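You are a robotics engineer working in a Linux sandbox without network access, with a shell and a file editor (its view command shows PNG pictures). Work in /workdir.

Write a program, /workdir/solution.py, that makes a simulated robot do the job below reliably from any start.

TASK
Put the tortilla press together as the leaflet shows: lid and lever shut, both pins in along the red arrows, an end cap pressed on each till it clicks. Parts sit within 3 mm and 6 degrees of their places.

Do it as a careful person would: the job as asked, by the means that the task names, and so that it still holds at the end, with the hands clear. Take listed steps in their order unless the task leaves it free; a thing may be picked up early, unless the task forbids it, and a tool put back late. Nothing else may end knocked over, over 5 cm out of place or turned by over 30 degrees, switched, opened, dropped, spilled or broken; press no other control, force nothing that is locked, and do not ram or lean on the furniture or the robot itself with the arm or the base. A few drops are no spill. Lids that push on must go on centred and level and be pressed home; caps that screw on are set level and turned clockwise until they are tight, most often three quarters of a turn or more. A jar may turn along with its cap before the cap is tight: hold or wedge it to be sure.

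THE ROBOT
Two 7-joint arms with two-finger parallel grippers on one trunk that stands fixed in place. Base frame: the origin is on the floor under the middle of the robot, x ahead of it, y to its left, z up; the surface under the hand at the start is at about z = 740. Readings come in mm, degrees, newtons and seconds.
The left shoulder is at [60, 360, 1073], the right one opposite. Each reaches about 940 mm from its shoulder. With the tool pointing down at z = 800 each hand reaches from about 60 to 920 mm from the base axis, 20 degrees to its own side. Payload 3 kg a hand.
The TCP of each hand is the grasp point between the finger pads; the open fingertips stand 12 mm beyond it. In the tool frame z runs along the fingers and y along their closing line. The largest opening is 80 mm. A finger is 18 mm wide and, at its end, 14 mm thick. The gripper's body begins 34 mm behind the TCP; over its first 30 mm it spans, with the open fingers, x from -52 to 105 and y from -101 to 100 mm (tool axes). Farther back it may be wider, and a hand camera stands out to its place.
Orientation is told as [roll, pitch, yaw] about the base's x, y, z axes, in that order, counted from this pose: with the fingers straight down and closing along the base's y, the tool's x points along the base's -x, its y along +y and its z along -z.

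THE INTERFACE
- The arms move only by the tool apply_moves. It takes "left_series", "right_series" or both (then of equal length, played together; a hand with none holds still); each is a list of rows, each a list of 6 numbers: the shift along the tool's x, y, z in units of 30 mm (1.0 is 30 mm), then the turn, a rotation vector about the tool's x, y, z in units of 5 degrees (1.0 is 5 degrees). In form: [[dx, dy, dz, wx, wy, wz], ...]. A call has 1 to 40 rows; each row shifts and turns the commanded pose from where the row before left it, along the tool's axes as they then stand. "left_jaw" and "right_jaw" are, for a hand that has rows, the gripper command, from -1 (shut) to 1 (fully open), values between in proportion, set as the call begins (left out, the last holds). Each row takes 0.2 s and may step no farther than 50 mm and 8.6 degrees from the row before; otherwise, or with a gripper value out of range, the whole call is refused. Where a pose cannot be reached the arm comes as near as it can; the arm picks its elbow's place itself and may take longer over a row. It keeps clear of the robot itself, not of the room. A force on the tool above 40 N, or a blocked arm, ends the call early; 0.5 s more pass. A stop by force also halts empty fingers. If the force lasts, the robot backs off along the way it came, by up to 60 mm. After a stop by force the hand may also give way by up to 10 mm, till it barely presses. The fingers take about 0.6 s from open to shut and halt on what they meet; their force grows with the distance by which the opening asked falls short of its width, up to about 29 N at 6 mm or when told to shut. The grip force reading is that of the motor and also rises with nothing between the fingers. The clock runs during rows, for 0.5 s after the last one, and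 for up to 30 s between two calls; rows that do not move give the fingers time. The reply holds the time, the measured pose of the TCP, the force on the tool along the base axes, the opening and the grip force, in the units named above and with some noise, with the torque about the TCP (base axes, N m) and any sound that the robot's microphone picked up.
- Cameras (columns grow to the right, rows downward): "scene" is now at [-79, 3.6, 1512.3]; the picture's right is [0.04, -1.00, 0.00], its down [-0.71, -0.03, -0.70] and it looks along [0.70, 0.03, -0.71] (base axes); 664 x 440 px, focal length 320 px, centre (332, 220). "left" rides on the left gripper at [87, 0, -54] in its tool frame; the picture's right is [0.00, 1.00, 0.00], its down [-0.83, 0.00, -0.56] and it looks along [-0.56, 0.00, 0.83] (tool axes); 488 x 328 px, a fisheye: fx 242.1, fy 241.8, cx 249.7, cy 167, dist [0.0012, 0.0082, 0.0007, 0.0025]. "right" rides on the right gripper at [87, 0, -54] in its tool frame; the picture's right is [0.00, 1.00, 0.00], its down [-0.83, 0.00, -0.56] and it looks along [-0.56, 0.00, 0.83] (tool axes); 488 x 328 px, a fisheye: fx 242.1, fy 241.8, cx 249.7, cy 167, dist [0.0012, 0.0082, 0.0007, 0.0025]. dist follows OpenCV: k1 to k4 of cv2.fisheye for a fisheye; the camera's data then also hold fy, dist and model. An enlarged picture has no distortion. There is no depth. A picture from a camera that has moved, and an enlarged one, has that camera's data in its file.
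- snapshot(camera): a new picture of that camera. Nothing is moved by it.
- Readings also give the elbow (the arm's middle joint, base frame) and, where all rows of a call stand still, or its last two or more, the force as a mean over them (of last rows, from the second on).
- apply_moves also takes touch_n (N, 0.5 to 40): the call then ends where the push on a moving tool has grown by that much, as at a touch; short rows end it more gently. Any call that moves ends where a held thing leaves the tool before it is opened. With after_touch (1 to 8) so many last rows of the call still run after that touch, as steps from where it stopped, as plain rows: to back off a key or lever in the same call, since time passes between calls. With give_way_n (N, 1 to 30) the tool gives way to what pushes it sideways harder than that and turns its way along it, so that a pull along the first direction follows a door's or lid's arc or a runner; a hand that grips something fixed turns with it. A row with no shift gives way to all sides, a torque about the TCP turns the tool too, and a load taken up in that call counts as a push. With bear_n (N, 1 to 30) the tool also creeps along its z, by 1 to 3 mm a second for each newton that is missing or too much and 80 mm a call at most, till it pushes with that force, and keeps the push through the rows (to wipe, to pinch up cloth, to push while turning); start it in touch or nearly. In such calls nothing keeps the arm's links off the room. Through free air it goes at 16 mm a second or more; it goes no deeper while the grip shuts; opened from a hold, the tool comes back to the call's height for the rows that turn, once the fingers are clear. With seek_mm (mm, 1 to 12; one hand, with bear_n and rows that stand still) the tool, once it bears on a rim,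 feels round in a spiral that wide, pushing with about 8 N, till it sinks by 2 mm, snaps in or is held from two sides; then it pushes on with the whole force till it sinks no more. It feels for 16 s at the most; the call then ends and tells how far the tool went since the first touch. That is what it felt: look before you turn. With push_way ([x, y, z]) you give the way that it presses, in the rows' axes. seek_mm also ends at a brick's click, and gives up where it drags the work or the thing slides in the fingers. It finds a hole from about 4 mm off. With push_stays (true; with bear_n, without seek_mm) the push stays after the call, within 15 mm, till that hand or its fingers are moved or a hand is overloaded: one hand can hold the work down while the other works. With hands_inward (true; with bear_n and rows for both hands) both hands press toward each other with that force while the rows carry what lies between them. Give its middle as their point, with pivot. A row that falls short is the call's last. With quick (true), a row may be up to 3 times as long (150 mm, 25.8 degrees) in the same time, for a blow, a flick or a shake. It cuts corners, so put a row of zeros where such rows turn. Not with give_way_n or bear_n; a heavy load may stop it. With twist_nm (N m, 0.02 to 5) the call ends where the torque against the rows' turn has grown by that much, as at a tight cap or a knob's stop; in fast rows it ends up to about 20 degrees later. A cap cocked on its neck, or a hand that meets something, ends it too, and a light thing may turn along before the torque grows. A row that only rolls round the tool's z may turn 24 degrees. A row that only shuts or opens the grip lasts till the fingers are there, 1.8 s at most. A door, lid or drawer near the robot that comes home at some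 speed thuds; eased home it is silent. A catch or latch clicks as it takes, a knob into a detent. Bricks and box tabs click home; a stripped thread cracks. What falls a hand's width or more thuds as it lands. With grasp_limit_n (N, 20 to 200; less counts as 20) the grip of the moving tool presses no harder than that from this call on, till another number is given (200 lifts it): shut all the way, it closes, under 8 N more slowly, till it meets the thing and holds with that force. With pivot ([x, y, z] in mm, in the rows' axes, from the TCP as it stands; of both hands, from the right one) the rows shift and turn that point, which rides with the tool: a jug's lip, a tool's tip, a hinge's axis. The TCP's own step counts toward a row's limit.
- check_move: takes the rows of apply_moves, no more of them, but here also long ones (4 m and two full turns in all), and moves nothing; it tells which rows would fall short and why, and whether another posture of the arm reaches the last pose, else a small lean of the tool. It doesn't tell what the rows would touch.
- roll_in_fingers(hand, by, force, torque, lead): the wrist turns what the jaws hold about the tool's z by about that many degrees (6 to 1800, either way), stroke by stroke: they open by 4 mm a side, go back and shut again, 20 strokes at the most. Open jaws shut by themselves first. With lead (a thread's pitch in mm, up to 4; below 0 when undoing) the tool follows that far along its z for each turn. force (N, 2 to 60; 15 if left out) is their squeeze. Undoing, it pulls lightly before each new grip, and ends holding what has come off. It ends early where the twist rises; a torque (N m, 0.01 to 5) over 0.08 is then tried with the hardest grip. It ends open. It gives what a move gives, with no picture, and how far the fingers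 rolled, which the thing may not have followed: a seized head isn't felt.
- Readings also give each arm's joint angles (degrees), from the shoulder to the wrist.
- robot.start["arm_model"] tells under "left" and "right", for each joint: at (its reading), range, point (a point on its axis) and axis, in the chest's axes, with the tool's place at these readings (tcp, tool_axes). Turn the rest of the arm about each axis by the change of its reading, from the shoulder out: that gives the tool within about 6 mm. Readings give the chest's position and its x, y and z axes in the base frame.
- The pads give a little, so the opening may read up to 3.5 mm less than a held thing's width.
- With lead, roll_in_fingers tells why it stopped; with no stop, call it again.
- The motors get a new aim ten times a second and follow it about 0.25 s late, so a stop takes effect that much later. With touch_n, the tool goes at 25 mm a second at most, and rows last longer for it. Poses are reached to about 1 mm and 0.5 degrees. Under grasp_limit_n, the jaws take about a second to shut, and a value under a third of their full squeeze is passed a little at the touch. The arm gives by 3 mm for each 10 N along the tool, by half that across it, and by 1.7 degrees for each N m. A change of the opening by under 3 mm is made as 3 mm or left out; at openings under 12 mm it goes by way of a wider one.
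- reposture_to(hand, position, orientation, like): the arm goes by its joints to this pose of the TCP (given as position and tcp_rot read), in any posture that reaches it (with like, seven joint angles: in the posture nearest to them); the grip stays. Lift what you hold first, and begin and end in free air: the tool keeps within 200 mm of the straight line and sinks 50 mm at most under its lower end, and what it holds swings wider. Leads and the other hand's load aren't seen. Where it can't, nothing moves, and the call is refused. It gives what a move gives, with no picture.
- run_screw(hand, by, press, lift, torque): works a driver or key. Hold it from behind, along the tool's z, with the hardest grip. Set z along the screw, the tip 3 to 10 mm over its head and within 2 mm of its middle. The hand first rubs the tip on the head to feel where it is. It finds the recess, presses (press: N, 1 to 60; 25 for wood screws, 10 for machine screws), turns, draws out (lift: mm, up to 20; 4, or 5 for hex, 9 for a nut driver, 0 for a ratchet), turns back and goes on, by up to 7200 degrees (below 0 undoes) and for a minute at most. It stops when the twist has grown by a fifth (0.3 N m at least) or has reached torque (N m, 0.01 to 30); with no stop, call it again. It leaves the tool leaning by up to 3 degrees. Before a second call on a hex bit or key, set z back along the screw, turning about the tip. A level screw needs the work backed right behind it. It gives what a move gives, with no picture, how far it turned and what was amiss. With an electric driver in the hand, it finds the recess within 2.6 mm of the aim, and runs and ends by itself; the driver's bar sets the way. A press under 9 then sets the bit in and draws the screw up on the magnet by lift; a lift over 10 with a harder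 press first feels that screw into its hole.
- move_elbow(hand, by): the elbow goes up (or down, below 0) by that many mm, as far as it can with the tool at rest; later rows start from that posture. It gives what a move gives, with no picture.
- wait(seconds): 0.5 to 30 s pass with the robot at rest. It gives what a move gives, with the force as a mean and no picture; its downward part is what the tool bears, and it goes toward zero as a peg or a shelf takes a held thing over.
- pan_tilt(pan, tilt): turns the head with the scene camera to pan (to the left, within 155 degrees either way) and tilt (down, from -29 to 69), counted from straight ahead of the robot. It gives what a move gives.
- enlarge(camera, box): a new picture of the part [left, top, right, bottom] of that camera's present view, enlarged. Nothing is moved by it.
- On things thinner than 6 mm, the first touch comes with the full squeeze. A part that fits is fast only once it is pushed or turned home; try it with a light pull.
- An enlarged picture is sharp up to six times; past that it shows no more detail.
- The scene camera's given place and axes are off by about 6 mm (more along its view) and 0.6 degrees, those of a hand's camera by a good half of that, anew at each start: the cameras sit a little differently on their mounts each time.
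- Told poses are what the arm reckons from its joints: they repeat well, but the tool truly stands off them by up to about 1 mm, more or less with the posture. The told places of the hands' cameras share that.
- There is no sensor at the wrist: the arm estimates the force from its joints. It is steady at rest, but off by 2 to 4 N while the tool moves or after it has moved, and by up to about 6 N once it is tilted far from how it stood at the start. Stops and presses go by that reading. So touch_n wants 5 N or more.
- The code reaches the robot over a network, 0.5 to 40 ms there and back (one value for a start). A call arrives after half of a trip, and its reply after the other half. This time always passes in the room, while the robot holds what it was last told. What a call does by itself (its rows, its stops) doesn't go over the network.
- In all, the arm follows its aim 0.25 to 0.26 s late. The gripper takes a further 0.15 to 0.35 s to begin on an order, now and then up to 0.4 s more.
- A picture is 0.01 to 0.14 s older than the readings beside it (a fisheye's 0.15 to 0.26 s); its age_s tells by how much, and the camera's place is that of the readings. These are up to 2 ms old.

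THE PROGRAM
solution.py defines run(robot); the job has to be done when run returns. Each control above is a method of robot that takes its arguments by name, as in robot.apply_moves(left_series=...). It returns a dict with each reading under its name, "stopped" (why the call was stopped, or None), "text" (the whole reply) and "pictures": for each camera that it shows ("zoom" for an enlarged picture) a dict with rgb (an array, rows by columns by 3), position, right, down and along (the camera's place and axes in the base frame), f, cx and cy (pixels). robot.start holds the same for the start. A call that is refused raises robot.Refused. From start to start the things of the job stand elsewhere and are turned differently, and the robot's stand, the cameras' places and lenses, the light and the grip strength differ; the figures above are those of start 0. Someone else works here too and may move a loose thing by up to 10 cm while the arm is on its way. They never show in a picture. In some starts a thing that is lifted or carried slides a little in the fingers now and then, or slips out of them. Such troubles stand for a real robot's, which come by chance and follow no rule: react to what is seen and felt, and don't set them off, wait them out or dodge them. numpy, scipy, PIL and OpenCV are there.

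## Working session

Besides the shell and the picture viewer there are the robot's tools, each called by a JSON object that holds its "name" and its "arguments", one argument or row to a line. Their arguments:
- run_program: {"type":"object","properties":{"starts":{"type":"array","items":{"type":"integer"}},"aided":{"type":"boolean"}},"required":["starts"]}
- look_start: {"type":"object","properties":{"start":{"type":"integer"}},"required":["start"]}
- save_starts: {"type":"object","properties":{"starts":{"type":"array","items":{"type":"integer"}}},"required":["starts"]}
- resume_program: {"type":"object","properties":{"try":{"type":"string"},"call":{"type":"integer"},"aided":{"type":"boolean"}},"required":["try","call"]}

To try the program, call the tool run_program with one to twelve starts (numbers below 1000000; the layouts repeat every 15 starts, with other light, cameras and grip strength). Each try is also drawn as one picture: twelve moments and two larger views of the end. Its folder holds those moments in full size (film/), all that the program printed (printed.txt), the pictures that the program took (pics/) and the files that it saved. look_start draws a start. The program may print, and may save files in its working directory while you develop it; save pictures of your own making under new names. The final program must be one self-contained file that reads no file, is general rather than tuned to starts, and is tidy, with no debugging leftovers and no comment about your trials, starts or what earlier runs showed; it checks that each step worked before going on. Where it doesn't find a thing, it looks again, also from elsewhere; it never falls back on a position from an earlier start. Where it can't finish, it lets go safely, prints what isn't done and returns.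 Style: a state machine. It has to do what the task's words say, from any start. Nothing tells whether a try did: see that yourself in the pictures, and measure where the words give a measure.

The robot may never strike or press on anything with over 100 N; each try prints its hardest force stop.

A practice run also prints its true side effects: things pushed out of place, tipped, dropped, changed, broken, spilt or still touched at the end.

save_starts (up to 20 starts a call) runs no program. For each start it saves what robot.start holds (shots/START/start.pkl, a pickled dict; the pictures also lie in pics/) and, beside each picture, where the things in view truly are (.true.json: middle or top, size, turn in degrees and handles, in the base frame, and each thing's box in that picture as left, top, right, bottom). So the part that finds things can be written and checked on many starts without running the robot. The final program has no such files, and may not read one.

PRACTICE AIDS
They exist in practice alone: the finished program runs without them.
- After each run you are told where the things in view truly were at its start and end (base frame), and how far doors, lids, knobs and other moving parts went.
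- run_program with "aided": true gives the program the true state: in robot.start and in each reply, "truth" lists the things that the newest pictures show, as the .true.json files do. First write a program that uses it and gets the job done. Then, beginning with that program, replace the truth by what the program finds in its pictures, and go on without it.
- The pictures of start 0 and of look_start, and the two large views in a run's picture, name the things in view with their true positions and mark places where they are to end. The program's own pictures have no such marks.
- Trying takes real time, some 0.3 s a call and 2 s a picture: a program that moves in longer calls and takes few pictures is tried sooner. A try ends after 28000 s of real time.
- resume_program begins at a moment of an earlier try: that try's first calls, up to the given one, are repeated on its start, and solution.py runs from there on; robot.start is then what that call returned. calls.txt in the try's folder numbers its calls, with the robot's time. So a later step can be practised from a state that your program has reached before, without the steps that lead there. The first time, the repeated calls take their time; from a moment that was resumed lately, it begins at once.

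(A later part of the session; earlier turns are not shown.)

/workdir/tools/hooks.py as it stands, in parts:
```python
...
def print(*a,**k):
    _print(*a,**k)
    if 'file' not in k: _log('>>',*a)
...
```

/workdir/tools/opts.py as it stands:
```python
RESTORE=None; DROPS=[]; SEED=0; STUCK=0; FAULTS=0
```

```bash
cd /workdir && cat src/50_arm.py | sed -n '/^class Arm/,$p'
```

```text
class Arm:
    def __init__(self, rig, side):
        self.rig, self.side = rig, side
        self.sign = 1 if side == "left" else -1
        self.shoulder = np.array([60.0, 360.0 * self.sign, 1073.0])
        self.park = Pose([480, 510 * self.sign, 1050], DOWN)
        self.upright = np.array([19 * self.sign, -16, 0, 139, 0, 57, 19 * self.sign])       # joint angles when parked
        self.camera = Camera(3.0, 0.4)
        self.offset = np.zeros(3)       # from the told TCP to where the told camera puts it
        self.load = None
        self.told, self.joints, self.opening, self.force = Pose(), self.upright, 80.0, np.zeros(3)

    def read(self, reply):
        if self.side + "_position" in reply:
            angles = Rotation.from_euler("xyz", reply[self.side + "_tcp_rot"], degrees=True)
            self.told = Pose(reply[self.side + "_position"], angles.as_matrix() @ DOWN)
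            self.joints, self.opening = np.array(reply[self.side + "_joint angles"]), reply[self.side + "_opening"]
            self.force = np.array(reply.get(self.side + "_mean force", reply[self.side + "_contact_force"]))

    @property
    def pose(self):
        return self.told.shifted(self.offset)

    @property
    def hand(self):
        return [(PALM, self.pose), (fingers_shape(round(self.opening)), self.pose)]

    @property
    def other(self):
        return self.rig.arms["right" if self.side == "left" else "left"]

    def lean_and_twist(self, tool):
        """The tool's lean as a rotation vector, its yaw as the wrist gets there, and the middle of the wrist's range."""
        axis = tool.R[:, 2]
        lean = unit([axis[1], -axis[0], 0]) * angle_between(-EZ, axis)
        middle = heading(tool.p - 207 * axis - self.shoulder) - 45 * self.sign
        return lean, middle + wrap(Pose(R=turn(-lean) @ tool.R).yaw - middle), middle

    def spans(self, tool, margin):
        """Whether the arm is long enough; the tool may hold many positions."""
        x, y, z = ((self.shoulder - tool.p) @ tool.R).T
        return np.hypot(np.hypot(x, y) - 88, z + 207) < 719.4 - margin

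    def reaches(self, tool, margin=10.0):
        if tool.R[2, 2] > -0.5 or not self.spans(tool, margin):
            return False
        _, twist, middle = self.lean_and_twist(tool)
        return abs(twist - middle) < 155 - margin

    def line(self, start, goal, step):
        """Poses from start to goal, about `step` mm apart, that turn the wrist the way it can go."""
        (lean, twist, _), (lean_to, twist_to, _) = self.lean_and_twist(start), self.lean_and_twist(goal)
        count = math.ceil(max(norm(goal.p - start.p), 5 * math.hypot(norm(lean_to - lean), twist_to - twist), 0.01) / step)
        return [Pose(start.p + part * (goal.p - start.p),
                     turn(lean + part * (lean_to - lean)) @ rz(twist + part * (twist_to - twist)) @ DOWN)
                for part in np.arange(1, count + 1) / count]

    def play(self, rows, **options):
        """Runs rows; tells whether a touch that was asked for ended them."""
        for first in range(0, len(rows), 38):
            reply = self.rig.call("apply_moves", **{self.side + "_series": rows[first:first + 38] + STILL * 2}, **options)
            if self.load and self.opening < 3:
                name, self.load = self.load.thing.name, None
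                raise Trouble(f"the {name} slipped out of the {self.side} hand")
            if reply["stopped"] and "touch_n" not in options:
                raise Trouble(f"the {self.side} arm was stopped: {reply['stopped']}")
            if reply["stopped"]:
                return True
        return False

    def follow(self, poses, **options):
        touched = self.play(rows_through([self.pose, *poses]), **options)
        distance, angle = self.pose.gap(poses[-1])
        if not touched and (distance > 15 or angle > 6):
            raise Trouble(f"the {self.side} arm fell short by {distance:.0f} mm and {angle:.0f} degrees")
        return touched

    def move(self, goal, step=15, **options):
        return self.follow(self.line(self.pose, goal, step), **options)

    def feel(self, goal, force=8):
        """Goes slowly, and tells whether it touched something on the way."""
        return self.move(goal, 4, touch_n=force)

    def settle(self, goal):
        for _ in range(4):
            distance, angle = self.pose.gap(goal)
            if distance < 0.25 and angle < 0.2:
                break
            self.move(goal, 6)

    def shift_rows(self, by, step):
        """Rows that shift the commanded pose, which under a load is not the measured one."""
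        count = max(1, math.ceil(norm(by) / step))
        return [np.r_[by @ self.pose.R / (30 * count), 0, 0, 0].tolist()] * count

    def shift(self, by, step=10, **options):
        return self.play(self.shift_rows(by, step), **options)

    def jaws(self, opening):
        if opening == 0 or abs(opening - self.opening) > 2:
            self.play(STILL * 4, **{self.side + "_jaw": min(opening / 40 - 1, 1.0)})

    def free(self, tool, bodies, limit):
        """The clearance of the hand and its load at that pose, up to `limit`."""
        least = room(tool, self.opening, bodies, limit)
        if self.load:
            shape, pose = self.load.thing.shape, tool @ self.load.place
            least = clearance(shape, pose, bodies, min(least, pose(shape.corners)[:, 2].min() - TABLE_Z))
        return least

    def routes(self, goal):
        """Ways to a goal that keep clear of what is known, the lowest first."""
        bodies = self.rig.world.bodies() + self.other.hand
        start, margin = self.pose, 18.0 if self.load else 35.0
        rise, sink = (self.free(pose, bodies, margin) for pose in (start, goal))
        for inward, height in itertools.product((0, 60, 150), (0, 70, 100, 130, 170, 220, 280, 350)):
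            first, last = (Pose([*pose.p[:2], max(pose.p[2], TABLE_Z + height)], pose.R) for pose in (start, goal))
            near_first, near_last = (pose.shifted(-inward * EX) for pose in (first, last))
            corners = [start, first, near_first, near_last, last, goal]
            limits = [min(rise, margin) - 3, min(rise, margin) - 3, margin, min(sink, margin) - 3, min(sink, margin) - 3]
            legs = [(self.line(a, b, 20 if self.load else 35), limit)
                    for a, b, limit in zip(corners, corners[1:], limits) if max(a.gap(b)) > 0.01]
            if all(self.reaches(pose, -8) and self.free(pose, bodies, limit + 1) >= limit
                   for leg, limit in legs for pose in leg):
                yield [leg for leg, _ in legs]

    def travel(self, goal):
        if max(self.pose.gap(goal)) < 3:
            return
        legs = next(self.routes(goal), None)
        if legs is None:
            raise Trouble(f"there is no free way for the {self.side} arm")
        self.follow([pose for leg in legs for pose in [*leg, leg[-1]]])

    def retire(self):
        """Parks the hand, and straightens the arm if its elbow has wandered."""
        self.travel(self.park)
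        if np.abs(self.joints - self.upright).max() > 35:
            with contextlib.suppress(Trouble):      # if the other arm is in the way, the next time will do
                self.rig.call("reposture_to", hand=self.side, position=self.park.p.tolist(), orientation=[0, 0, 0],
                              like=self.upright.tolist())

    def look(self, middle, radius):
        """An enlarged view of a ball in the room."""
        self.rig.call("wait", seconds=0.5)
        seen = (self.pose @ MOUNT).inv(middle)
        pixel = FISHEYE_CENTRE + FISHEYE_F * unit(seen[:2]) * math.atan2(norm(seen[:2]), seen[2])
        half = min(FISHEYE_F * math.atan2(radius, norm(seen)), FISHEYE_SIZE[1] / 2)
        pixel = np.clip(pixel, half, FISHEYE_SIZE - half)
        reply = self.rig.call("enlarge", camera=self.side, box=np.r_[pixel - half, pixel + half].tolist())
        picture = reply["pictures"]["zoom"]
        self.offset = (told_pose(picture) @ MOUNT.inv).p - self.told.p
        return View(picture, self.camera, self.hand + self.other.hand)

    def viewpoints(self, point, distance, yaws, leans):
        """Tool poses in reach and clear of things, from which the camera looks at a point in these directions."""
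        bodies = self.rig.world.bodies() + self.other.hand
        for farther, lean, yaw in itertools.product((0, 60, 130), leans, yaws):
            camera = Pose(R=rz(yaw) @ ry(lean) @ DOWN) @ MOUNT
            tool = Pose(point - (distance + farther) * camera.R[:, 2], camera.R) @ MOUNT.inv
            if self.reaches(tool, 15) and self.free(tool, bodies, 36) > 35:
                yield tool


class Rig:
    """The robot, with its readings kept up to date."""

    def __init__(self, robot, world):
        self.robot, self.world = robot, world
        self.arms = {side: Arm(self, side) for side in ("left", "right")}
        self.scene = Camera(6.0, 0.6)
        self.sounds = []
        for arm in self.arms.values():
            arm.read(robot.start)

    def call(self, control, **arguments):
        try:
            reply = getattr(self.robot, control)(**arguments)
        except self.robot.Refused as refusal:
            raise Trouble(f"{control} was refused: {refusal}") from refusal
        for arm in self.arms.values():
            arm.read(reply)
        if reply.get("heard"):
            self.sounds.append(str(reply["heard"]))
        return reply

    def overview(self):
        """A sharp picture of the whole table, put together from enlargements of the scene camera."""
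        self.call("wait", seconds=0.5)
        whole = View(self.call("snapshot", camera="scene")["pictures"]["scene"], self.scene)
        tiles = []
        for x, y in itertools.product((630, 930), (-380, 50, 480)):
            middle = np.array([[x, y, TABLE_Z]])
            half = whole.size * (whole.f * 300 / whole.pose.inv(middle)[0, 2] / whole.size[0])
            pixel = np.clip(whole.project(middle)[0], half, whole.size - half)
            reply = self.call("enlarge", camera="scene", box=np.r_[pixel - half, pixel + half].tolist())
            tiles.append(reply["pictures"]["zoom"])
        return View(stitched(tiles), self.scene, [body for arm in self.arms.values() for body in arm.hand])
```

```bash
cd /workdir && tools/build.sh && cat tools/build.sh && grep -n "IN_HAND" -A4 src/70_skills.py | head -20; sed -n '/def take/,/def slide/p' src/70_skills.py; sed -n '/def rate/,/^    def [a-z_]*(self/p' src/40_world.py; grep -n "def base_grips" -A22 src/60_plan.py
```

```text
2333 solution.py
#!/bin/bash
cd /workdir; cat src/*.py > solution.py; [ "$1" = final ] || cat tools/opts.py tools/hooks.py $@ >> solution.py; python3 -c "exec(open('solution.py').read())" && wc -l solution.py
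5:IN_HAND = {LID_KIND: (0.5, 6, 4, 5, 0.5, 0.4), LEVER_KIND: (0.5, 6, 4, 5, 1, 0.5), PIN_KIND: (0.5, 4, 2, 5, 0.1, 1),
6-           CAP_KIND: (0.3, 2, 1.6, 1.5, 0.1, 1)}       # how far a part may lie from its grip, in mm and degrees
7-AT_SEAT = {LID_KIND: (2, 2, 0.3, 0.2, 0.2, 1), LEVER_KIND: (1, 2, 0.3, 0.2, 0.2, 1), PIN_KIND: (0.5, 5, 0.5, 0.5, 0.1, 0.5),
8-           CAP_KIND: (0.5, 5, 0.5, 1, 0.1, 1)}       # and from its seat
9-PINNED = {LID_KIND: (2, 0.1, 0.02, 0.02, 0.02, 1), LEVER_KIND: (1, 0.1, 0.05, 0.05, 0.05, 1),
--
247:            guesses = [self.world.rate(thing, start, [view], others, reaches, IN_HAND[thing.kind],
248-                                       arm.pose @ load.first_place) for start in starts]
249-            whole = 0.9 * guesses[0].shown + 1
250-            best = max(guesses, key=lambda guess: guess.score * min(1, guess.shown / whole)
251-                       - 0.003 * sum(guess.pose.gap(last)) - 0.1 * abs(arm.pose.inv(guess.pose.p)[1]))
    def take(self, picking):
        """Grips the thing that was last located, looking at it on the way down."""
        arm, thing, grip = picking.arm, picking.thing, picking.grip
        self.make_way(arm)
        arm.jaws(grip.opening)
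        arm.travel(backed(picking.tool, HOVER))
        for back in (30, 20):
            self.views.append(arm.look(thing.middle, thing.shape.radius + 15))
            self.refit(thing)
            picking = next(self.planner.pickings(thing, [grip], [arm], margin=2), picking)
            self.approach(picking, back)
        self.approach(picking, 0)
        self.grip(arm, thing, arm.pose.inv @ rolled(thing.pose, picking.roll), grip)

    def approach(self, picking, back):
        arm, goal = picking.arm, backed(picking.tool, back)
        if arm.feel(goal) and arm.pose.gap(goal)[0] > 2.5:
            self.planner.blocked.append(picking.tool)
            raise Trouble(f"something is in the way of the {picking.thing.name}")
        arm.settle(goal)

    def grip(self, arm, thing, place, grip):
        arm.jaws(0)
        if abs(arm.opening - grip.width) > 3:
            raise Trouble(f"the {arm.side} hand missed the {thing.name}")
        thing.pose, arm.load = None, Load(thing, place, grip)

    def comes_up(self, arm, height):
        """Raises what a hand has gripped, and tells whether it came up alone; if not, puts it back and lets go."""
        start = arm.pose
        if arm.feel(start.shifted(height * EZ), 14) or -arm.force[2] > (9.5 if arm.load.thing.kind is LID_KIND else 6):
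            arm.move(start, 3)
            self.let_go(arm)
        return arm.load is not None

    def lift(self, arm):
        name = arm.load.thing.name
        if not self.comes_up(arm, 25):
            raise Trouble(f"the {name} is caught on something")

    def let_go(self, arm, opening=None):
        load, arm.load = arm.load, None
        load.thing.pose = arm.pose @ load.place
        arm.jaws(opening or load.grip.opening)

    def back_off(self, arm):
        arm.move(backed(arm.pose, 20), 5)
        arm.move(backed(arm.pose, 30).shifted(10 * EZ))

    def get_clear(self, arm):
        """Raises a hand from wherever it has stopped; it keeps a part that comes out of the press and up with it."""
        if arm.load and arm.load.lined_up:
            lined_up, arm.load.lined_up = arm.load.lined_up, None
            if arm.feel(lined_up, 10) and arm.pose.gap(lined_up)[0] > 10:
                self.let_go(arm)
        if arm.load and arm.load.thing is self.world.base:
            self.let_go(arm)
        if arm.load:
            arm.load.thing.pose = None
        low = arm.pose.p[2] < TABLE_Z + 110
        if arm.load and (not low or self.comes_up(arm, 50)):
            return
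        if low or norm(arm.pose.p - arm.other.pose.p) < 200:
            if arm.opening > 3:
                arm.jaws(max(arm.opening + 10, 26))
            arm.feel(backed(arm.pose, 60), 12)

    def lay(self, arm, pose):
        """Puts what a hand holds down on the table, at that pose; the fingertips stay off the table."""
        tool = pose @ arm.load.place.inv
        arm.travel(tool.shifted(45 * EZ))
        arm.feel(tool.shifted((1.5 - room(tool, arm.opening, [], 5.5)) * EZ), 6)
        self.let_go(arm)
        self.back_off(arm)

    def slide(self, picking, track):
    def rate(self, thing, pose, views, others, reaches=(6, 4, 2.5, 1.5, 1), slack=None, expected=None):
        """Fits a thing from that pose on; the guess gets a score, 0 where the thing cannot be there."""
        kind = thing.kind
        height = pose.p[2] - kind.lie.p[2] - TABLE_Z
        if slack is None and kind.small and abs(height) < 3 and not stands(pose):
            pose, slack = pose.shifted(-height * EZ), kind.slack * [1, 1, 0.1, 1, 1, 1]     # it lies on the table
        guess = Guess(thing.shape, pose, kind.slack if slack is None else slack, expected=expected)
        fit(views, [guess], others, reaches=reaches)
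        whole = thing.shape.outline(guess.pose.inv(views[0].pose.p))[2].sum() * thing.shape.spacing
        guess.score = guess.support * min(1.0, guess.shown / (0.3 * whole))
        return guess

    def refine(self, thing, pose, views, others):
```

{"name": "run_program", "arguments": {
  "starts": [227,234,238],
  "aided": true
}}

```text
start 227: the program ran to its end; ended at 833 s after 525 calls; force stops 0; side effects: none; picture: runs/052_start227/film.png
truly, at the start (base frame, mm): press base middle [727.0, 147.0, 776.0], turned 0.0 degrees; press lid middle [764.0, 426.0, 753.0], turned 88.0 degrees; press lever middle [678.0, -259.0, 760.0], turned 104.0 degrees; hinge pin middle [610.0, -33.0, 770.0], turned -2.0 degrees; hinge pin middle [680.0, -35.0, 770.0], turned -2.0 degrees; end cap middle [596.0, 389.0, 769.0], turned 164.0 degrees; end cap middle [579.0, 332.0, 769.0], turned 164.0 degrees; cap rest middle [588.0, 360.0, 751.0], turned -106.0 degrees; pin rest middle [644.0, -36.0, 755.0], turned -92.0 degrees; lever rest middle [663.0, -199.0, 751.0], turned -109.0 degrees
truly, at the end (base frame, mm): press base middle [665.0, 116.0, 776.0], turned -99.0 degrees; press lid middle [681.0, 114.0, 781.0], turned -98.0 degrees; press lever middle [667.0, 116.0, 808.0], turned -99.0 degrees; hinge pin middle [567.0, 131.0, 800.0], turned 171.0 degrees; hinge pin middle [763.0, 102.0, 782.0], turned -9.0 degrees; end cap middle [572.0, 164.0, 800.0], turned -9.0 degrees; end cap middle [768.0, 134.0, 782.0], turned 171.0 degrees; cap rest middle [587.0, 361.0, 751.0], turned -105.0 degrees; yellow tin middle [650.0, -730.0, 749.0], turned -84.0 degrees
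Setback: the base is not where it was seen.
Setback: the base had to be moved again.
The lid lies 0.2 mm and the lever 0.1 mm off the middle.
The press is put together.

start 234: the program ran to its end; ended at 855 s after 541 calls; force stops 1, the hardest at 40 N; side effects: none; picture: runs/052_start234/film.png
truly, at the start (base frame, mm): press base middle [696.0, 95.0, 776.0], turned -59.0 degrees; press lid middle [772.0, 373.0, 753.0], turned 137.0 degrees; press lever middle [874.0, -269.0, 762.0], turned 13.0 degrees; hinge pin middle [668.0, -92.0, 770.0], turned -6.0 degrees; hinge pin middle [737.0, -99.0, 770.0], turned -6.0 degrees; end cap middle [591.0, 343.0, 769.0], turned 176.0 degrees; end cap middle [587.0, 283.0, 769.0], turned 176.0 degrees; cap rest middle [590.0, 313.0, 751.0], turned -94.0 degrees; lever rest middle [809.0, -276.0, 751.0], turned -57.0 degrees; pin rest middle [702.0, -98.0, 755.0], turned -96.0 degrees
truly, at the end (base frame, mm): press base middle [630.0, 151.0, 776.0], turned -107.0 degrees; press lid middle [644.0, 146.0, 781.0], turned -107.0 degrees; press lever middle [631.0, 150.0, 808.0], turned -108.0 degrees; hinge pin middle [724.0, 122.0, 782.0], turned -17.0 degrees; hinge pin middle [535.0, 180.0, 800.0], turned 163.0 degrees; end cap middle [545.0, 211.0, 800.0], turned 162.0 degrees; end cap middle [734.0, 153.0, 782.0], turned 163.0 degrees; cap rest middle [589.0, 313.0, 751.0], turned -93.0 degrees
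Setback: the base is not where it was seen.
Setback: the base had to be moved again.
The lid lies 0.3 mm and the lever 0.9 mm off the middle.
The press is put together.

start 238: the program ran to its end; ended at 864 s after 549 calls; force stops 0; side effects: none; picture: runs/052_start238/film.png
truly, at the start (base frame, mm): press base middle [756.0, 116.0, 776.0], turned 91.0 degrees; press lid middle [792.0, 332.0, 753.0], turned -120.0 degrees; press lever middle [746.0, -267.0, 762.0], turned 58.0 degrees; hinge pin middle [724.0, -33.0, 770.0], turned -25.0 degrees; hinge pin middle [787.0, -63.0, 770.0], turned -25.0 degrees; end cap middle [589.0, 347.0, 769.0], turned -161.0 degrees; end cap middle [609.0, 290.0, 769.0], turned -161.0 degrees; cap rest middle [600.0, 319.0, 751.0], turned -71.0 degrees; lever rest middle [716.0, -220.0, 751.0], turned -63.0 degrees; pin rest middle [754.0, -50.0, 755.0], turned -115.0 degrees
truly, at the end (base frame, mm): press base middle [629.0, 131.0, 776.0], turned -119.0 degrees; press lid middle [642.0, 123.0, 781.0], turned -119.0 degrees; press lever middle [630.0, 131.0, 808.0], turned -119.0 degrees; hinge pin middle [715.0, 83.0, 782.0], turned -29.0 degrees; hinge pin middle [542.0, 179.0, 800.0], turned -29.0 degrees; end cap middle [558.0, 208.0, 800.0], turned 151.0 degrees; end cap middle [731.0, 112.0, 782.0], turned 151.0 degrees; cap rest middle [599.0, 319.0, 751.0], turned -70.0 degrees; yellow tin middle [650.0, -730.0, 749.0], turned -84.0 degrees
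Setback: the lid had to be laid down elsewhere first.
The lid lies 1.0 mm and the lever 0.4 mm off the middle.
The press is put together.
```

```bash
cd /workdir && tools/build.sh final; grep -n "move_base" -A42 runs/052_start234/log.txt | cut -c1-220 | head -100
```

```text
2182 solution.py
```

```bash
cd /workdir && grep -n "move_base" -A42 runs/052_start227/log.txt | cut -c1-220 | head -60; grep -n "def sliding" -B1 -A48 src/60_plan.py; grep -n "BASE_GRIPS\|def .*grips" src/*.py
```

```text
165-
166:    def sliding(self, away=0):
167-        """How to bring the base to a work place, as (picking, track), or None."""
168-        world, base = self.world, self.world.base
169-        grips = ear_grips(TALL_BORE) * (world.done < 5) + ear_grips(LOW_BORE) * (world.done < 2)
170-        grips += [Grip(TALL_BORE[1] + 45, 66, way, 14, 34, pitch) for pitch in PITCHES for way in (1, -1) if world.done > 4]
171-        pickings, others = list(self.pickings(base, grips)), world.bodies(base)
172-        places = ((goal, margin) for spacing, margin, count in ((18, 12, 12), (8, 5, 60))
173-                  for goal in itertools.islice(self.work_places(spacing, away), count))
174-        for goal, margin in places:
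175-            for track, picking in itertools.product(itertools.islice(self.tracks(goal, margin), 8), pickings):
176-                tools = [pose @ picking.grip.pose for pose in track]
177-                twists = [picking.arm.lean_and_twist(tool)[1] for tool in [picking.tool, *tools]]
178-                if (np.abs(np.diff(twists)).max() < 90 and all(picking.arm.reaches(tool) for tool in tools)
179-                        and all(room(tool, 80, others, 9) > 8 for tool in tools[::-2])):
180-                    return picking, track
181-        return None
182-
183-    def handover(self, lever):
184-        """How one hand takes the lever and the other takes it over a quarter turn on, as (picking, pose, grip), or None."""
185-        pickings = list(self.pickings(lever, bar_grips([115, 55, 45], sides=SIDES[1:], pitches=both_ways(10, 20))))
186-        seatings = self.present_seatings(lever)
187-        grips = [grip for _, grip in seatings] + bar_grips([55, 115], sides=(0, 90, 270), pitches=[0])
188-        for grip, picking in itertools.product(grips, pickings):
189-            given, taken, taker = picking.grip.pose, grip.pose, picking.arm.other
190-            apart = taken.p[1] - given.p[1]
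191-            if (abs(apart) < 55 or given.R[1, 0] * apart > 0 or taken.R[1, 0] * apart < 0
192-                    or abs(given.R[:, 1] @ taken.R[:, 1]) > 0.5 or given.R[1, 2] * apart < -5 or taken.R[1, 2] * apart > 5):
193-                continue
194-            axes = frame_along(given.R[:, 2] + taken.R[:, 2], given.R[:, 2] - taken.R[:, 2])
195-            held = Pose([560, 0, TABLE_Z + 190], frame_along(-EZ, -picking.arm.sign * EY) @ axes.T)
196-            pose = held @ Pose(-(given.p + taken.p) / 2)
197-            if picking.arm.reaches(pose @ given) and taker.reaches(pose @ taken):
198-                return picking, pose, grip
199-        return None
200-
201-    def places(self, part, near):
202-        """Free places on the table for a part, the nearest to a pose first."""
203-        world, lie = self.world, part.kind.lie
204-        others, middle = world.bodies(part), part.shape.middle
205-        poses = [Pose([x, y, TABLE_Z + lie.p[2]], rz(yaw) @ lie.R) @ Pose(-middle * [1, 1, 0])
206-                 for x in range(580, 860, 40) for y in range(-440, 520, 40) for yaw in yaws(30)]
207-        poses.sort(key=lambda pose: norm(pose(middle) - near(middle)) + angle_between(pose.R[:, 1], near.R[:, 1]) / 2)
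208-        return (pose for pose in poses
209-                if world.inside(pose(part.shape.corners)) > 45 and clearance(part.shape, pose, others) > 20)
210-
211-    def laying(self, arm, part, grip, near):
212-        """A pose at which a hand can lay a part down and from which it can be fetched, or None."""
213-        others = self.world.bodies(part)
214-        fitting = list(self.present_seatings(part)) if self.world.base.pose else []
src/40_world.py:41:def spine_grips(places, ways=(1, -1)):
src/40_world.py:45:def bar_grips(places, ways=(-1, 1), sides=(0,), pitches=PITCHES):
src/40_world.py:49:def handle_grips():
src/40_world.py:55:def toppling_grips():
src/40_world.py:60:def ear_grips(hole):
src/40_world.py:64:def centring_grips(aside):
src/60_plan.py:51:    def seatings(self, index, base, others, grips=None, margin=2.0):
src/60_plan.py:67:    def pickings(self, thing, grips, arms=None, others=None, margin=8.0):
```

```bash
cd /workdir && ls runs/052_start234 | head; cut -c1-200 runs/052_start234/log.txt | sed -n 1,110p; sed -n 20,66p src/40_world.py
```

```text
calls.txt
film
film.png
log.txt
pics
printed.txt
solution.py
states
views
views.pkl
    0 SURVEY done 0 call 0 MB 88
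    2   reposture left 3.7 [  6.4 -17.8 -24.9 139.3  -8.9  57.2 -12.7]
   35 CALIBRATE done 0 call 11 MB 205
   46   travel left (557.6, 115.3, 1052.8 | 180.0, 0.0, 172.5) e [ 0.2 -0.3 -0.4]
   48    fit v[2] BASE 0.74 1600mm d(1.3,0.9)
   48    fit v[2] BASE 0.50 1691mm d(2.4,0.4)
   48    fit v[2] BASE 0.74 1600mm d(0.1,0.0)
   49   travel left (645.4, 126.3, 945.7 | -180.0, 0.0, 152.5) e [ 0.1  0.2 -0.3]
   50    fit v[3] BASE 0.73 1541mm d(2.7,0.4)
   50    fit v[3] BASE 0.47 1642mm d(4.0,1.2)
   50    fit v[3] BASE 0.73 1541mm d(0.0,0.0)
   51   travel left (670.3, 170.0, 970.5 | 180.0, 0.0, 112.5) e [ 0.4 -0.1 -0. ]
   53    fit v[4] BASE 0.71 1599mm d(1.7,0.5)
   53    fit v[4] BASE 0.51 1653mm d(3.5,1.3)
   53    fit v[4] BASE 0.71 1599mm d(0.0,0.0)
   53    fit v[2, 3, 4] BASE 0.73 4740mm d(6.5,0.1)
   54   jaws left 30 29.6
   57   jaws left 80 80.0
   59    fit v[2, 3, 4] BASE 0.72 4740mm d(0.4,0.1) pads 0.93 149mm d(0.0,0.0) pads 0.89 149mm d(0.0,0.0)
   60    fit v[2, 3, 4] BASE 0.72 4746mm d(0.6,0.1) pads 0.93 149mm d(0.0,0.0) pads 0.89 149mm d(0.0,0.0)
   60    fit v[2, 3, 4] BASE 0.72 4746mm d(0.0,0.0) pads 0.93 149mm d(0.0,0.0) pads 0.89 149mm d(0.0,0.0)
   60   camera left (-1.9, -1.9, -1.7 | 0.5, -0.1, 0.1) zoom 0.9965 (696.5, 95.4, 740.0 | -0.0, 0.1, -58.6)
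   64   travel right (566.5, 46.3, 1053.3 | -180.0, 0.0, -159.4) e [ 0.  -0.3 -0.3]
   65    fit v[8] BASE 0.75 1612mm d(6.8,0.7)
   65    fit v[8] BASE 0.59 1618mm d(5.6,1.0)
   65    fit v[8] BASE 0.75 1612mm d(0.1,0.1)
   66   travel right (644.7, 53.3, 945.7 | -180.0, 0.0, -139.4) e [-0.5  0.2  0.1]
   68    fit v[9] BASE 0.77 1492mm d(1.6,0.3)
   68    fit v[9] BASE 0.58 1485mm d(2.6,0.8)
   68    fit v[9] BASE 0.77 1495mm d(0.0,0.0)
   69   travel right (680.7, 13.5, 970.5 | -180.0, 0.0, -99.4) e [ 0.6  0.2 -0.6]
   70    fit v[10] BASE 0.74 1647mm d(1.9,0.5)
   70    fit v[10] BASE 0.50 1609mm d(5.0,2.4)
   70    fit v[10] BASE 0.74 1647mm d(0.2,0.1)
   71    fit v[8, 9, 10] BASE 0.75 4752mm d(2.6,0.4)
   72   jaws right 30 29.9
   74   jaws right 80 80.0
   77    fit v[8, 9, 10] BASE 0.75 4748mm d(0.2,0.3) pads 0.91 149mm d(0.0,0.0) pads 0.82 149mm d(0.0,0.0)
   77    fit v[8, 9, 10] BASE 0.75 4748mm d(0.1,0.0) pads 0.91 149mm d(0.0,0.0) pads 0.82 149mm d(0.0,0.0)
   77    fit v[8, 9, 10] BASE 0.75 4748mm d(0.0,0.0) pads 0.91 149mm d(0.0,0.0) pads 0.82 149mm d(0.0,0.0)
   77   camera right (-1.8, 0.3, -5.7 | -0.2, -0.1, 0.1) zoom 1.0005 (697.5, 94.2, 740.0 | -0.1, -0.1, -58.7)
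   77 SURVEY done 0 call 46 MB 205
   88 CALIBRATE done 0 call 55 MB 205
   88 RESUME done 0 call 55 MB 205
   92   travel left (627.9, 122.5, 959.8 | 180.0, 0.0, 157.3) e [0.3 0.  0.4]
   93    fit v[16] BASE 0.75 1550mm d(1.4,0.1)
   93    fit v[16] BASE 0.50 1676mm d(2.6,0.0)
   93    fit v[16] BASE 0.75 1550mm d(0.2,0.0)
   93    fit v[16] BASE 0.75 1550mm d(0.2,0.0)
   93   press (696.5, 95.2, 740.0 | 0.0, 0.0, -58.6) truth-est [ 0.3  0.4 -0. ]
   93 PLAN done 0 call 58 MB 205
   94 MOVE_BASE done 0 call 58 MB 205
   98   jaws left 80 80.0
  102   travel left (610.8, 42.8, 896.0 | -180.0, -0.0, 31.4) e [-0.4 -0.  -0.5]
  104    fit v[17] BASE 0.77 857mm d(0.9,0.1)
  104    fit v[17] BASE 0.77 857mm d(0.1,0.0)
  104   press (697.2, 95.5, 739.5 | 0.0, -0.0, -58.7) truth-est [-0.3 -0.   0.5]
  107   feel left (611.4, 43.3, 835.5 | 180.0, -0.0, 31.3)  e [-0.4  0.4 -0.9] F [ 1.19 -0.26  0.88]
  112    fit v[18] BASE 0.06 845mm d(1.3,0.7)
  112    fit v[18] BASE 0.06 845mm d(0.2,0.1)
  112 >> Setback: the base is not where it was seen.
  112 RECOVER done 0 call 68 MB 205
  113   jaws left 90.0 80.0
  116   feel left (611.8, 44.3, 895.7 | 179.9, 0.4, 31.1)  e [-0.2 -0.1  0.6] F [1.65 1.27 0.14]
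  116 SURVEY done 0 call 70 MB 205
  121   reposture left 123.4 [  6.1 -17.9 -24.7 139.5  -9.   56.9 -12.7]
  131 CALIBRATE done 0 call 80 MB 205
  131 RESUME done 0 call 80 MB 205
  137   travel left (701.9, 157.4, 959.8 | 180.0, 0.0, 162.5) e [ 0.7  0.3 -0.1]
  138    fit v[21] BASE 0.74 1559mm d(1.4,0.1)
  138    fit v[21] BASE 0.49 1664mm d(2.0,0.4)
  138    fit v[21] BASE 0.74 1559mm d(0.2,0.0)
  138    fit v[21] BASE 0.74 1559mm d(0.2,0.0)
  138   press (773.0, 136.4, 740.0 | 0.0, 0.0, -57.9) truth-est [-0.1  0.1 -0. ]
  138 PLAN done 0 call 83 MB 205
  138 MOVE_BASE done 0 call 83 MB 205
  141   jaws left 80 80.0
  145   travel left (687.9, 83.1, 896.0 | -180.0, -0.0, 32.1) e [-0.1 -0.  -0. ]
  146    fit v[22] BASE 0.76 857mm d(0.8,0.0)
  146    fit v[22] BASE 0.76 857mm d(0.1,0.0)
  146   press (773.6, 136.7, 739.7 | 0.0, 0.0, -58.0) truth-est [-0.8 -0.2  0.3]
  149   feel left (688.5, 83.5, 835.7 | -180.0, -0.0, 32.0)  e [-0.2 -0.1 -1.3] F [ 0.44 -0.6   0.23]
  151    fit v[23] BASE 0.76 845mm d(0.3,0.0)
  151    fit v[23] BASE 0.76 848mm d(0.1,0.0)
  151   press (773.3, 136.6, 739.7 | 0.0, -0.0, -58.0) truth-est [-0.5 -0.1  0.3]
  152   feel left (688.2, 83.4, 825.7 | 180.0, -0.0, 32.0)  e [0.3 0.1 0.4] F [ 0.19 -0.61  1.21]
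  156   feel left (688.2, 83.4, 805.7 | 180.0, -0.0, 32.0)  e [-0.1  0.3 -0.4] F [ 0.77  0.08 -0.1 ]
  163   jaws left 0 48.0
  178   ! {'stopped': 'stopped in row 7 (left hand): the force on the tool passed its limit a'}
  179   jaws left 80 80.0
  185   travel left (559.2, 178.1, 959.8 | 180.0, 0.0, 160.0) e [ 0.  -0.4  0.6]
  186    fit v[24] BASE 0.77 1493mm d(2.8,1.4)
  186    fit v[24] BASE 0.59 1544mm d(2.9,1.3)
  186    fit v[24] BASE 0.77 1493mm d(0.0,0.0)
  186    fit v[24] BASE 0.77 1493mm d(0.1,0.0)
  186   press (629.5, 149.6, 739.7 | -0.0, 0.0, -108.3) truth-est [0.5 1.1 0.3]
  186 >> Setback: the base had to be moved again.
  186 PLAN done 0 call 109 MB 205
  186 FETCH done 0 call 109 MB 205
  186   travel left (558.5, 175.8, 959.5 | 180.0, 0.0, 159.7) e [0.7 2.1 0.8]
  188    fit v[25] BASE 0.78 1493mm d(0.1,0.0)
  188    fit v[25] BASE 0.59 1544mm d(1.3,0.0)
  188    fit v[25] BASE 0.78 1490mm d(0.1,0.0)
  188    fit v[25] BASE 0.78 1493mm d(0.1,0.0)
  188   press (629.4, 149.6, 739.7 | -0.0, -0.0, -108.3) truth-est [0.5 1.1 0.3]
  189   travel left (712.1, 371.6, 914.8 | -180.0, 0.0, -179.0) e [-0.3  0.1 -0.2]
  191   travel left (729.1, 414.4, 914.8 | 180.0, 0.0, 135.5) e [-0.3  0.  -0.1]
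  193    fit v[26, 27] LID 0.81 2073mm d(0.7,0.4)
  193    fit v[26, 27] LID 0.81 2073mm d(0.0,0.0)
  193    fit v[26, 27] LID 0.63 2100mm d(0.7,0.5)
def rolled(pose, roll):
    return pose @ Pose(R=ry(roll))


def stands(pose):
    return abs(pose.R[2, 1]) > 0.7


def on_table(pose):
    return Pose([*pose.p[:2], TABLE_Z], rz(pose.yaw))


def both_ways(*angles):
    return (0, *(side * angle for angle in angles for side in (1, -1)))


PITCHES = both_ways(10, 20, 30)
SIDES = (0, 90, 180, 270)
HANDLE = Pose(HANDLE_START, frame_along(np.cross(EX, HANDLE_WAY)))


def spine_grips(places, ways=(1, -1)):
    return [Grip(y, 27, way, 14, 40, pitch) for pitch in PITCHES for way in ways for y in places]


def bar_grips(places, ways=(-1, 1), sides=(0,), pitches=PITCHES):
    return [Grip(y, 7, way, 14, 28, pitch, side) for pitch in pitches for way in ways for y in places for side in sides]


def handle_grips():
    return [Grip(y, z, way, 16, 26, pitch, 0, rolled(HANDLE, roll + side), rolled(Pose(), -side))
            for z in (4, 8) for roll in both_ways(15, 30, 34) for pitch in both_ways(15) for way in (1, -1)
            for y in (20, 40, 60) for side in SIDES]


def toppling_grips():
    """On a cap that stands on its end; it is put down so far tilted that it falls on its side."""
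    return [Grip(-8.5, 4.6, -1, 17, 32, 55, side, laid=Pose(3 * EZ, rx(-30))) for side in range(0, 360, 30)]


def ear_grips(hole):
    return [Grip(hole[1], hole[2] + 5, way, 48, 80, pitch) for pitch in PITCHES for way in (1, -1)]


def centring_grips(aside):
    """On the lever and the lid's spine at once."""
    return [Grip(0, 55, way, 14, 34, pitch, frame=Pose(aside * EX)) for pitch in PITCHES for way in (1, -1)]
```

```bash
cd /workdir && sed -n 88,108p runs/052_start234/calls.txt; echo; awk '$2>95 && $2<200' runs/051_start234/calls.txt | tr '\n' ';' | sed 's/apply_moves/m/g'; echo; echo;  awk '$2>125 && $2<230' runs/051_start238/calls.txt | tr '\n' ';' | sed 's/apply_moves/m/g'
```

```text
88 147.7 s apply_moves
89 148.7 s wait
90 148.8 s enlarge
91 150.3 s apply_moves
92 151.4 s apply_moves
93 152.5 s apply_moves
94 153.6 s apply_moves
95 154.8 s apply_moves
96 156.9 s apply_moves
97 158.0 s apply_moves
98 159.1 s apply_moves
99 160.2 s apply_moves
100 161.3 s apply_moves
101 163.4 s apply_moves
102 169.4 s apply_moves
103 171.2 s apply_moves
104 173.3 s apply_moves
105 175.2 s apply_moves
106 176.7 s apply_moves
107 183.1 s apply_moves
108 184.1 s wait

60 103.3 s m;61 104.3 s wait;62 104.3 s enlarge;63 108.5 s m;64 109.6 s m;65 110.7 s m;66 111.9 s m;67 113.0 s m;68 114.0 s wait;69 114.0 s enlarge;70 115.5 s m;71 116.7 s m;72 117.8 s m;73 118.9 s m;74 120.0 s m;75 122.1 s m;76 123.2 s m;77 124.3 s m;78 125.5 s m;79 126.6 s m;80 128.9 s m;81 131.0 s m;82 134.9 s m;83 140.4 s m;84 141.7 s reposture_to;85 142.7 s wait;86 142.7 s snapshot;87 142.7 s enlarge;88 142.7 s enlarge;89 142.8 s enlarge;90 142.8 s enlarge;91 142.8 s enlarge;92 142.8 s enlarge;93 150.5 s m;94 151.6 s wait;95 151.6 s enlarge;96 157.3 s m;97 162.0 s m;98 163.0 s wait;99 163.1 s enlarge;100 167.2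 s m;101 168.3 s m;102 169.4 s m;103 170.6 s m;104 171.7 s m;105 172.7 s wait;106 172.7 s enlarge;107 174.2 s m;108 175.3 s m;109 176.5 s m;110 177.6 s m;111 178.7 s m;112 180.8 s m;113 181.9 s m;114 183.0 s m;115 184.1 s m;116 185.3 s m;117 187.6 s m;118 192.3 s m;119 194.0 s m;120 196.1 s m;121 198.0 s m;122 199.5 s m;

76 131.5 s m;77 132.6 s wait;78 132.6 s enlarge;79 136.7 s m;80 137.9 s m;81 139.0 s m;82 140.1 s m;83 141.2 s m;84 142.2 s wait;85 142.2 s enlarge;86 143.8 s m;87 144.9 s m;88 146.0 s m;89 147.2 s m;90 148.3 s m;91 150.2 s m;92 151.3 s m;93 152.4 s m;94 153.5 s m;95 154.7 s m;96 156.9 s m;97 159.0 s m;98 163.1 s m;99 169.5 s m;100 170.8 s reposture_to;101 171.8 s wait;102 171.9 s snapshot;103 171.9 s enlarge;104 171.9 s enlarge;105 171.9 s enlarge;106 172.0 s enlarge;107 172.0 s enlarge;108 172.0 s enlarge;109 180.0 s m;110 181.0 s wait;111 181.0 s enlarge;112 186.0 s m;113 191.9 s m;114 192.9 s wait;115 192.9 s enlarge;116 197.1 s m;117 198.2 s m;118 199.3 s m;119 200.4 s m;120 201.6 s m;121 202.6 s wait;122 202.6 s enlarge;123 204.2 s m;124 205.3 s m;125 206.4 s m;126 207.5 s m;127 208.6 s m;128 210.7 s m;129 211.9 s m;130 213.0 s m;131 214.1 s m;132 215.2 s m;133 217.5 s m;134 226.1 s m;
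```

```bash
cd /workdir && cat > solution.py <<'EOF'
import numpy as np
def run(robot):
    def show(t, r):
        print(t, r['clock'], r['left_position'], r['left_tcp_rot'], 'F', r['left_contact_force'], 'T', r['left_wrist_torque'], 'o', r['left_opening'], r['left_finger_force'], r.get('stopped'), r.get('heard'))
    S=[[0]*6]
    show('start', robot.start)
    r=robot.enlarge(camera='left', box=[100,30,400,328])
    r=robot.apply_moves(left_series=S, left_jaw=56/40-1); show('56', r)
    r=robot.enlarge(camera='left', box=[100,30,400,328])
    r=robot.apply_moves(left_series=S, left_jaw=50/40-1); show('50', r)
    r=robot.apply_moves(left_series=S, left_jaw=46/40-1); show('46', r)
    for i in range(3): show('w', robot.wait(seconds=0.5))
    r=robot.apply_moves(left_series=S, left_jaw=-1); show('shut', r)
    for i in range(6): show('w', robot.wait(seconds=0.5))
    r=robot.enlarge(camera='left', box=[100,30,400,328])
    r=robot.apply_moves(left_series=S*6, left_jaw=1); show('open', r)
    r=robot.apply_moves(left_series=S*6, left_jaw=-1); show('shut', r)
    for i in range(4): show('w', robot.wait(seconds=0.5))
    r=robot.apply_moves(left_series=S*6, left_jaw=1); show('open', r)
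EOF
```

```text
(no output)
```

{"name": "resume_program", "arguments": {
  "try": "051_start234",
  "call": 79
}}

```text
start 234: the program ran to its end; ended at 151 s after 23 calls; force stops 1, the hardest at 40 N; side effects: none; picture: runs/053_start234/film.png
truly, at the start (base frame, mm): press base middle [696.0, 95.0, 776.0], turned -59.0 degrees; press lid middle [772.0, 373.0, 753.0], turned 137.0 degrees; press lever middle [874.0, -269.0, 762.0], turned 13.0 degrees; hinge pin middle [668.0, -92.0, 770.0], turned -6.0 degrees; hinge pin middle [737.0, -99.0, 770.0], turned -6.0 degrees; end cap middle [591.0, 343.0, 769.0], turned 176.0 degrees; end cap middle [587.0, 283.0, 769.0], turned 176.0 degrees; cap rest middle [590.0, 313.0, 751.0], turned -94.0 degrees; lever rest middle [809.0, -276.0, 751.0], turned -57.0 degrees; pin rest middle [702.0, -98.0, 755.0], turned -96.0 degrees
truly, at the end (base frame, mm): press base middle [695.0, 97.0, 776.0], turned -58.0 degrees; press lid middle [772.0, 373.0, 753.0], turned 137.0 degrees; press lever middle [874.0, -269.0, 762.0], turned 13.0 degrees; hinge pin middle [668.0, -92.0, 770.0], turned -6.0 degrees; hinge pin middle [737.0, -99.0, 770.0], turned -6.0 degrees; end cap middle [591.0, 343.0, 769.0], turned 176.0 degrees; end cap middle [587.0, 283.0, 769.0], turned 176.0 degrees; pin rest middle [702.0, -98.0, 755.0], turned -96.0 degrees; cap rest middle [590.0, 313.0, 751.0], turned -94.0 degrees; lever rest middle [809.0, -276.0, 751.0], turned -57.0 degrees; leaflet middle [1026.0, 121.0, 873.0], turned -86.0 degrees
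6.6 [611.3, 43.3, 806.5] [0.0, 0.2, -148.4] F [-0.1, -0.5, 2.0] T [0.09, -0.19, -0.02] o 80.0 0.0 None None
56 127.7 [611.3, 43.3, 806.4] [0.0, 0.2, -148.4] F [-0.1, -0.4, 2.0] T [0.09, -0.2, -0.01] o 56.0 0.0 None None
50 128.7 [611.3, 43.3, 806.4] [0.0, 0.2, -148.4] F [-0.1, -0.5, 1.9] T [0.09, -0.2, -0.02] o 50.1 0.0 None None
46 129.9 [610.8, 43.5, 806.6] [0.0, 0.2, -148.7] F [-0.7, -0.2, 2.8] T [-0.17, -0.25, -0.11] o 47.5 16.7 None None
w 130.9 [610.8, 43.4, 806.7] [0.1, 0.2, -148.6] F [-4.5, 1.1, 3.3] T [-0.31, -0.28, 0.06] o 48.0 21.3 None None
w 131.9 [611.1, 43.4, 806.9] [0.0, 0.3, -148.7] F [-2.4, -0.3, 0.6] T [-0.39, -0.32, -0.06] o 48.0 22.0 None None
w 132.9 [611.3, 43.7, 806.9] [0.0, 0.2, -148.7] F [1.5, -1.1, 0.0] T [-0.2, 0.2, -0.15] o 47.6 20.7 None None
shut 134.1 [611.2, 43.7, 807.0] [0.0, 0.1, -148.6] F [-1.3, -0.1, 3.7] T [0.36, -0.17, 0.23] o 48.0 36.0 None None
w 135.1 [611.0, 43.8, 807.0] [0.0, 0.1, -148.5] F [2.1, -0.7, 0.7] T [-0.16, -0.44, -0.14] o 48.0 36.2 None None
w 136.2 [610.9, 44.1, 807.0] [0.0, 0.1, -148.5] F [0.2, -1.7, 0.7] T [0.2, 0.23, -0.09] o 48.0 35.4 None None
w 137.2 [610.8, 43.9, 807.0] [0.0, 0.1, -148.4] F [-3.2, 2.5, 5.1] T [-0.11, -0.09, 0.14] o 48.0 36.4 None None
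w 138.2 [610.9, 43.9, 807.0] [-0.1, 0.1, -148.4] F [-4.4, 2.1, 4.3] T [-0.11, -0.34, 0.07] o 48.0 35.6 None None
w 139.2 [610.9, 44.0, 806.9] [0.0, 0.0, -148.4] F [-0.9, -1.2, 2.1] T [0.31, 0.15, 0.0] o 48.0 35.7 None None
w 140.2 [610.9, 44.0, 806.9] [0.0, 0.0, -148.4] F [-1.1, 1.9, 3.1] T [-0.26, 0.07, 0.26] o 48.0 36.3 None None
open 142.8 [610.5, 44.1, 807.1] [0.0, 0.0, -148.4] F [0.9, -0.1, 0.2] T [0.17, -0.05, 0.0] o 80.0 0.1 None None
shut 145.4 [610.7, 43.9, 807.2] [0.0, 0.0, -148.1] F [-3.4, 0.5, 6.3] T [0.25, 0.44, -0.04] o 48.0 36.0 None None
w 146.1 [610.7, 44.1, 807.2] [0.0, 0.0, -147.9] F [-1.9, 0.4, 0.2] T [-0.05, -0.32, 0.28] o 48.0 36.4 stopped (left hand): the force on the tool passed its limit at 40 N (the readings are from after the stop); the commanded pose is now the measured one None
w 147.1 [610.5, 44.3, 807.2] [0.0, 0.0, -147.9] F [-3.6, 1.0, 1.5] T [-0.32, -0.48, 0.14] o 47.8 36.3 None None
w 148.1 [610.6, 43.9, 807.3] [-0.1, 0.0, -147.9] F [-3.9, 0.3, 1.7] T [-0.13, -0.5, -0.05] o 47.6 35.3 None None
w 149.1 [610.4, 44.4, 807.3] [-0.1, 0.0, -147.9] F [-1.9, 0.5, 1.2] T [-0.04, -0.4, 0.16] o 48.0 36.1 None None
open 151.2 [610.5, 44.3, 807.2] [0.0, 0.0, -147.9] F [0.3, -1.3, 0.8] T [0.15, -0.2, 0.01] o 80.0 0.0 None None
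```

```bash
cd /workdir && cat > solution.py <<'EOF'
import numpy as np
def run(robot):
    S=[[0]*6]
    def watch(t):
        rs=[robot.apply_moves(left_series=S) for i in range(10)]
        F=np.array([r['left_contact_force'] for r in rs]); T=np.array([r['left_wrist_torque'] for r in rs])
        print(t, rs[-1]['left_position'], 'F', F.mean(0).round(1), F.std(0).round(1), 'T', T.mean(0).round(2), T.std(0).round(2), 'o', rs[-1]['left_opening'], 'stops', sum(bool(r['stopped']) for r in rs))
    def dz(mm): robot.apply_moves(left_series=[[0,0,-mm/30/5,0,0,0]]*5+S)
    watch('open')
    at=0
    for h in (0, 6, 11, -8, -16):
        dz(h-at); at=h
        r=robot.apply_moves(left_series=S*6, left_jaw=-1)
        watch('h %d on table %s'%(h, bool(r['stopped'])))
        dz(5); watch('h %d lifted'%h); dz(-5)
        robot.apply_moves(left_series=S*4, left_jaw=1)
EOF
```

```text
(no output)
```

{"name": "resume_program", "arguments": {
  "try": "051_start234",
  "call": 79
}}

```text
start 234: the program ran to its end; ended at 252 s after 135 calls; force stops 1, the hardest at 40 N; side effects: none; picture: runs/054_start234/film.png
truly, at the start (base frame, mm): press base middle [696.0, 95.0, 776.0], turned -59.0 degrees; press lid middle [772.0, 373.0, 753.0], turned 137.0 degrees; press lever middle [874.0, -269.0, 762.0], turned 13.0 degrees; hinge pin middle [668.0, -92.0, 770.0], turned -6.0 degrees; hinge pin middle [737.0, -99.0, 770.0], turned -6.0 degrees; end cap middle [591.0, 343.0, 769.0], turned 176.0 degrees; end cap middle [587.0, 283.0, 769.0], turned 176.0 degrees; cap rest middle [590.0, 313.0, 751.0], turned -94.0 degrees; lever rest middle [809.0, -276.0, 751.0], turned -57.0 degrees; pin rest middle [702.0, -98.0, 755.0], turned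 -96.0 degrees
truly, at the end (base frame, mm): press base middle [691.0, 93.0, 776.0], turned -58.0 degrees; press lid middle [772.0, 373.0, 753.0], turned 137.0 degrees; press lever middle [874.0, -269.0, 762.0], turned 13.0 degrees; hinge pin middle [668.0, -92.0, 770.0], turned -6.0 degrees; hinge pin middle [737.0, -99.0, 770.0], turned -6.0 degrees; end cap middle [591.0, 343.0, 769.0], turned 176.0 degrees; end cap middle [587.0, 283.0, 769.0], turned 176.0 degrees; pin rest middle [702.0, -98.0, 755.0], turned -96.0 degrees; cap rest middle [590.0, 313.0, 751.0], turned -94.0 degrees; lever rest middle [809.0, -276.0, 751.0], turned -57.0 degrees; leaflet middle [1026.0, 121.0, 873.0], turned -86.0 degrees
open [611.3, 43.3, 806.4] F [ 0.  -0.5  1.9] [0.1 0.  0.1] T [ 0.1  -0.19 -0.02] [0.01 0.01 0.01] o 80.0 stops 0
h 0 on table False [610.7, 43.6, 807.3] F [-2.1 -0.   2.6] [1.8 1.6 2. ] T [ 0.12 -0.17  0.11] [0.29 0.24 0.14] o 48.0 stops 1
h 0 lifted [610.6, 43.5, 809.8] F [ 1.9  0.8 -4.6] [0.1 0.1 0.1] T [-0.18  0.31 -0.07] [0.01 0.01 0.01] o 48.0 stops 0
h 6 on table False [610.5, 43.7, 812.2] F [-0.9  0.1  1.9] [1.8 1.3 1.7] T [ 0.21 -0.1   0.03] [0.26 0.29 0.21] o 48.0 stops 0
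h 6 lifted [610.6, 43.4, 815.5] F [ 0.9 -0.3 -3.4] [0.3 0.1 0.2] T [-0.01 -0.08  0.  ] [0.03 0.05 0.05] o 48.0 stops 0
h 11 on table False [610.4, 43.4, 817.2] F [-1.4 -0.5  0.8] [2.1 0.6 0.7] T [-0.12 -0.21  0.05] [0.12 0.15 0.12] o 48.0 stops 0
h 11 lifted [611.0, 43.6, 821.3] F [ 1.3  0.7 -2.2] [0.2 0.1 0.3] T [-0.02  0.04 -0.15] [0.08 0.02 0.04] o 47.8 stops 0
h -8 on table False [610.8, 43.4, 798.4] F [-1.9 -0.1  1.4] [1.3 0.6 0.7] T [ 0.23 -0.28  0.12] [0.31 0.25 0.13] o 48.0 stops 0
h -8 lifted [611.2, 43.7, 802.1] F [ 0.2  1.5 -2.9] [0.3 0.4 0.5] T [-0.01 -0.01 -0.16] [0.07 0.05 0.09] o 48.0 stops 0
h -16 on table False [610.7, 43.4, 789.9] F [-1.2  0.3  1. ] [1.2 1.  0.6] T [-0.01 -0.24  0.04] [0.19 0.22 0.15] o 48.0 stops 0
h -16 lifted [611.1, 43.8, 793.7] F [ 1.8  0.7 -3.7] [0.1 0.1 0.1] T [-0.25  0.07 -0.06] [0.01 0.01 0.01] o 48.0 stops 0
```

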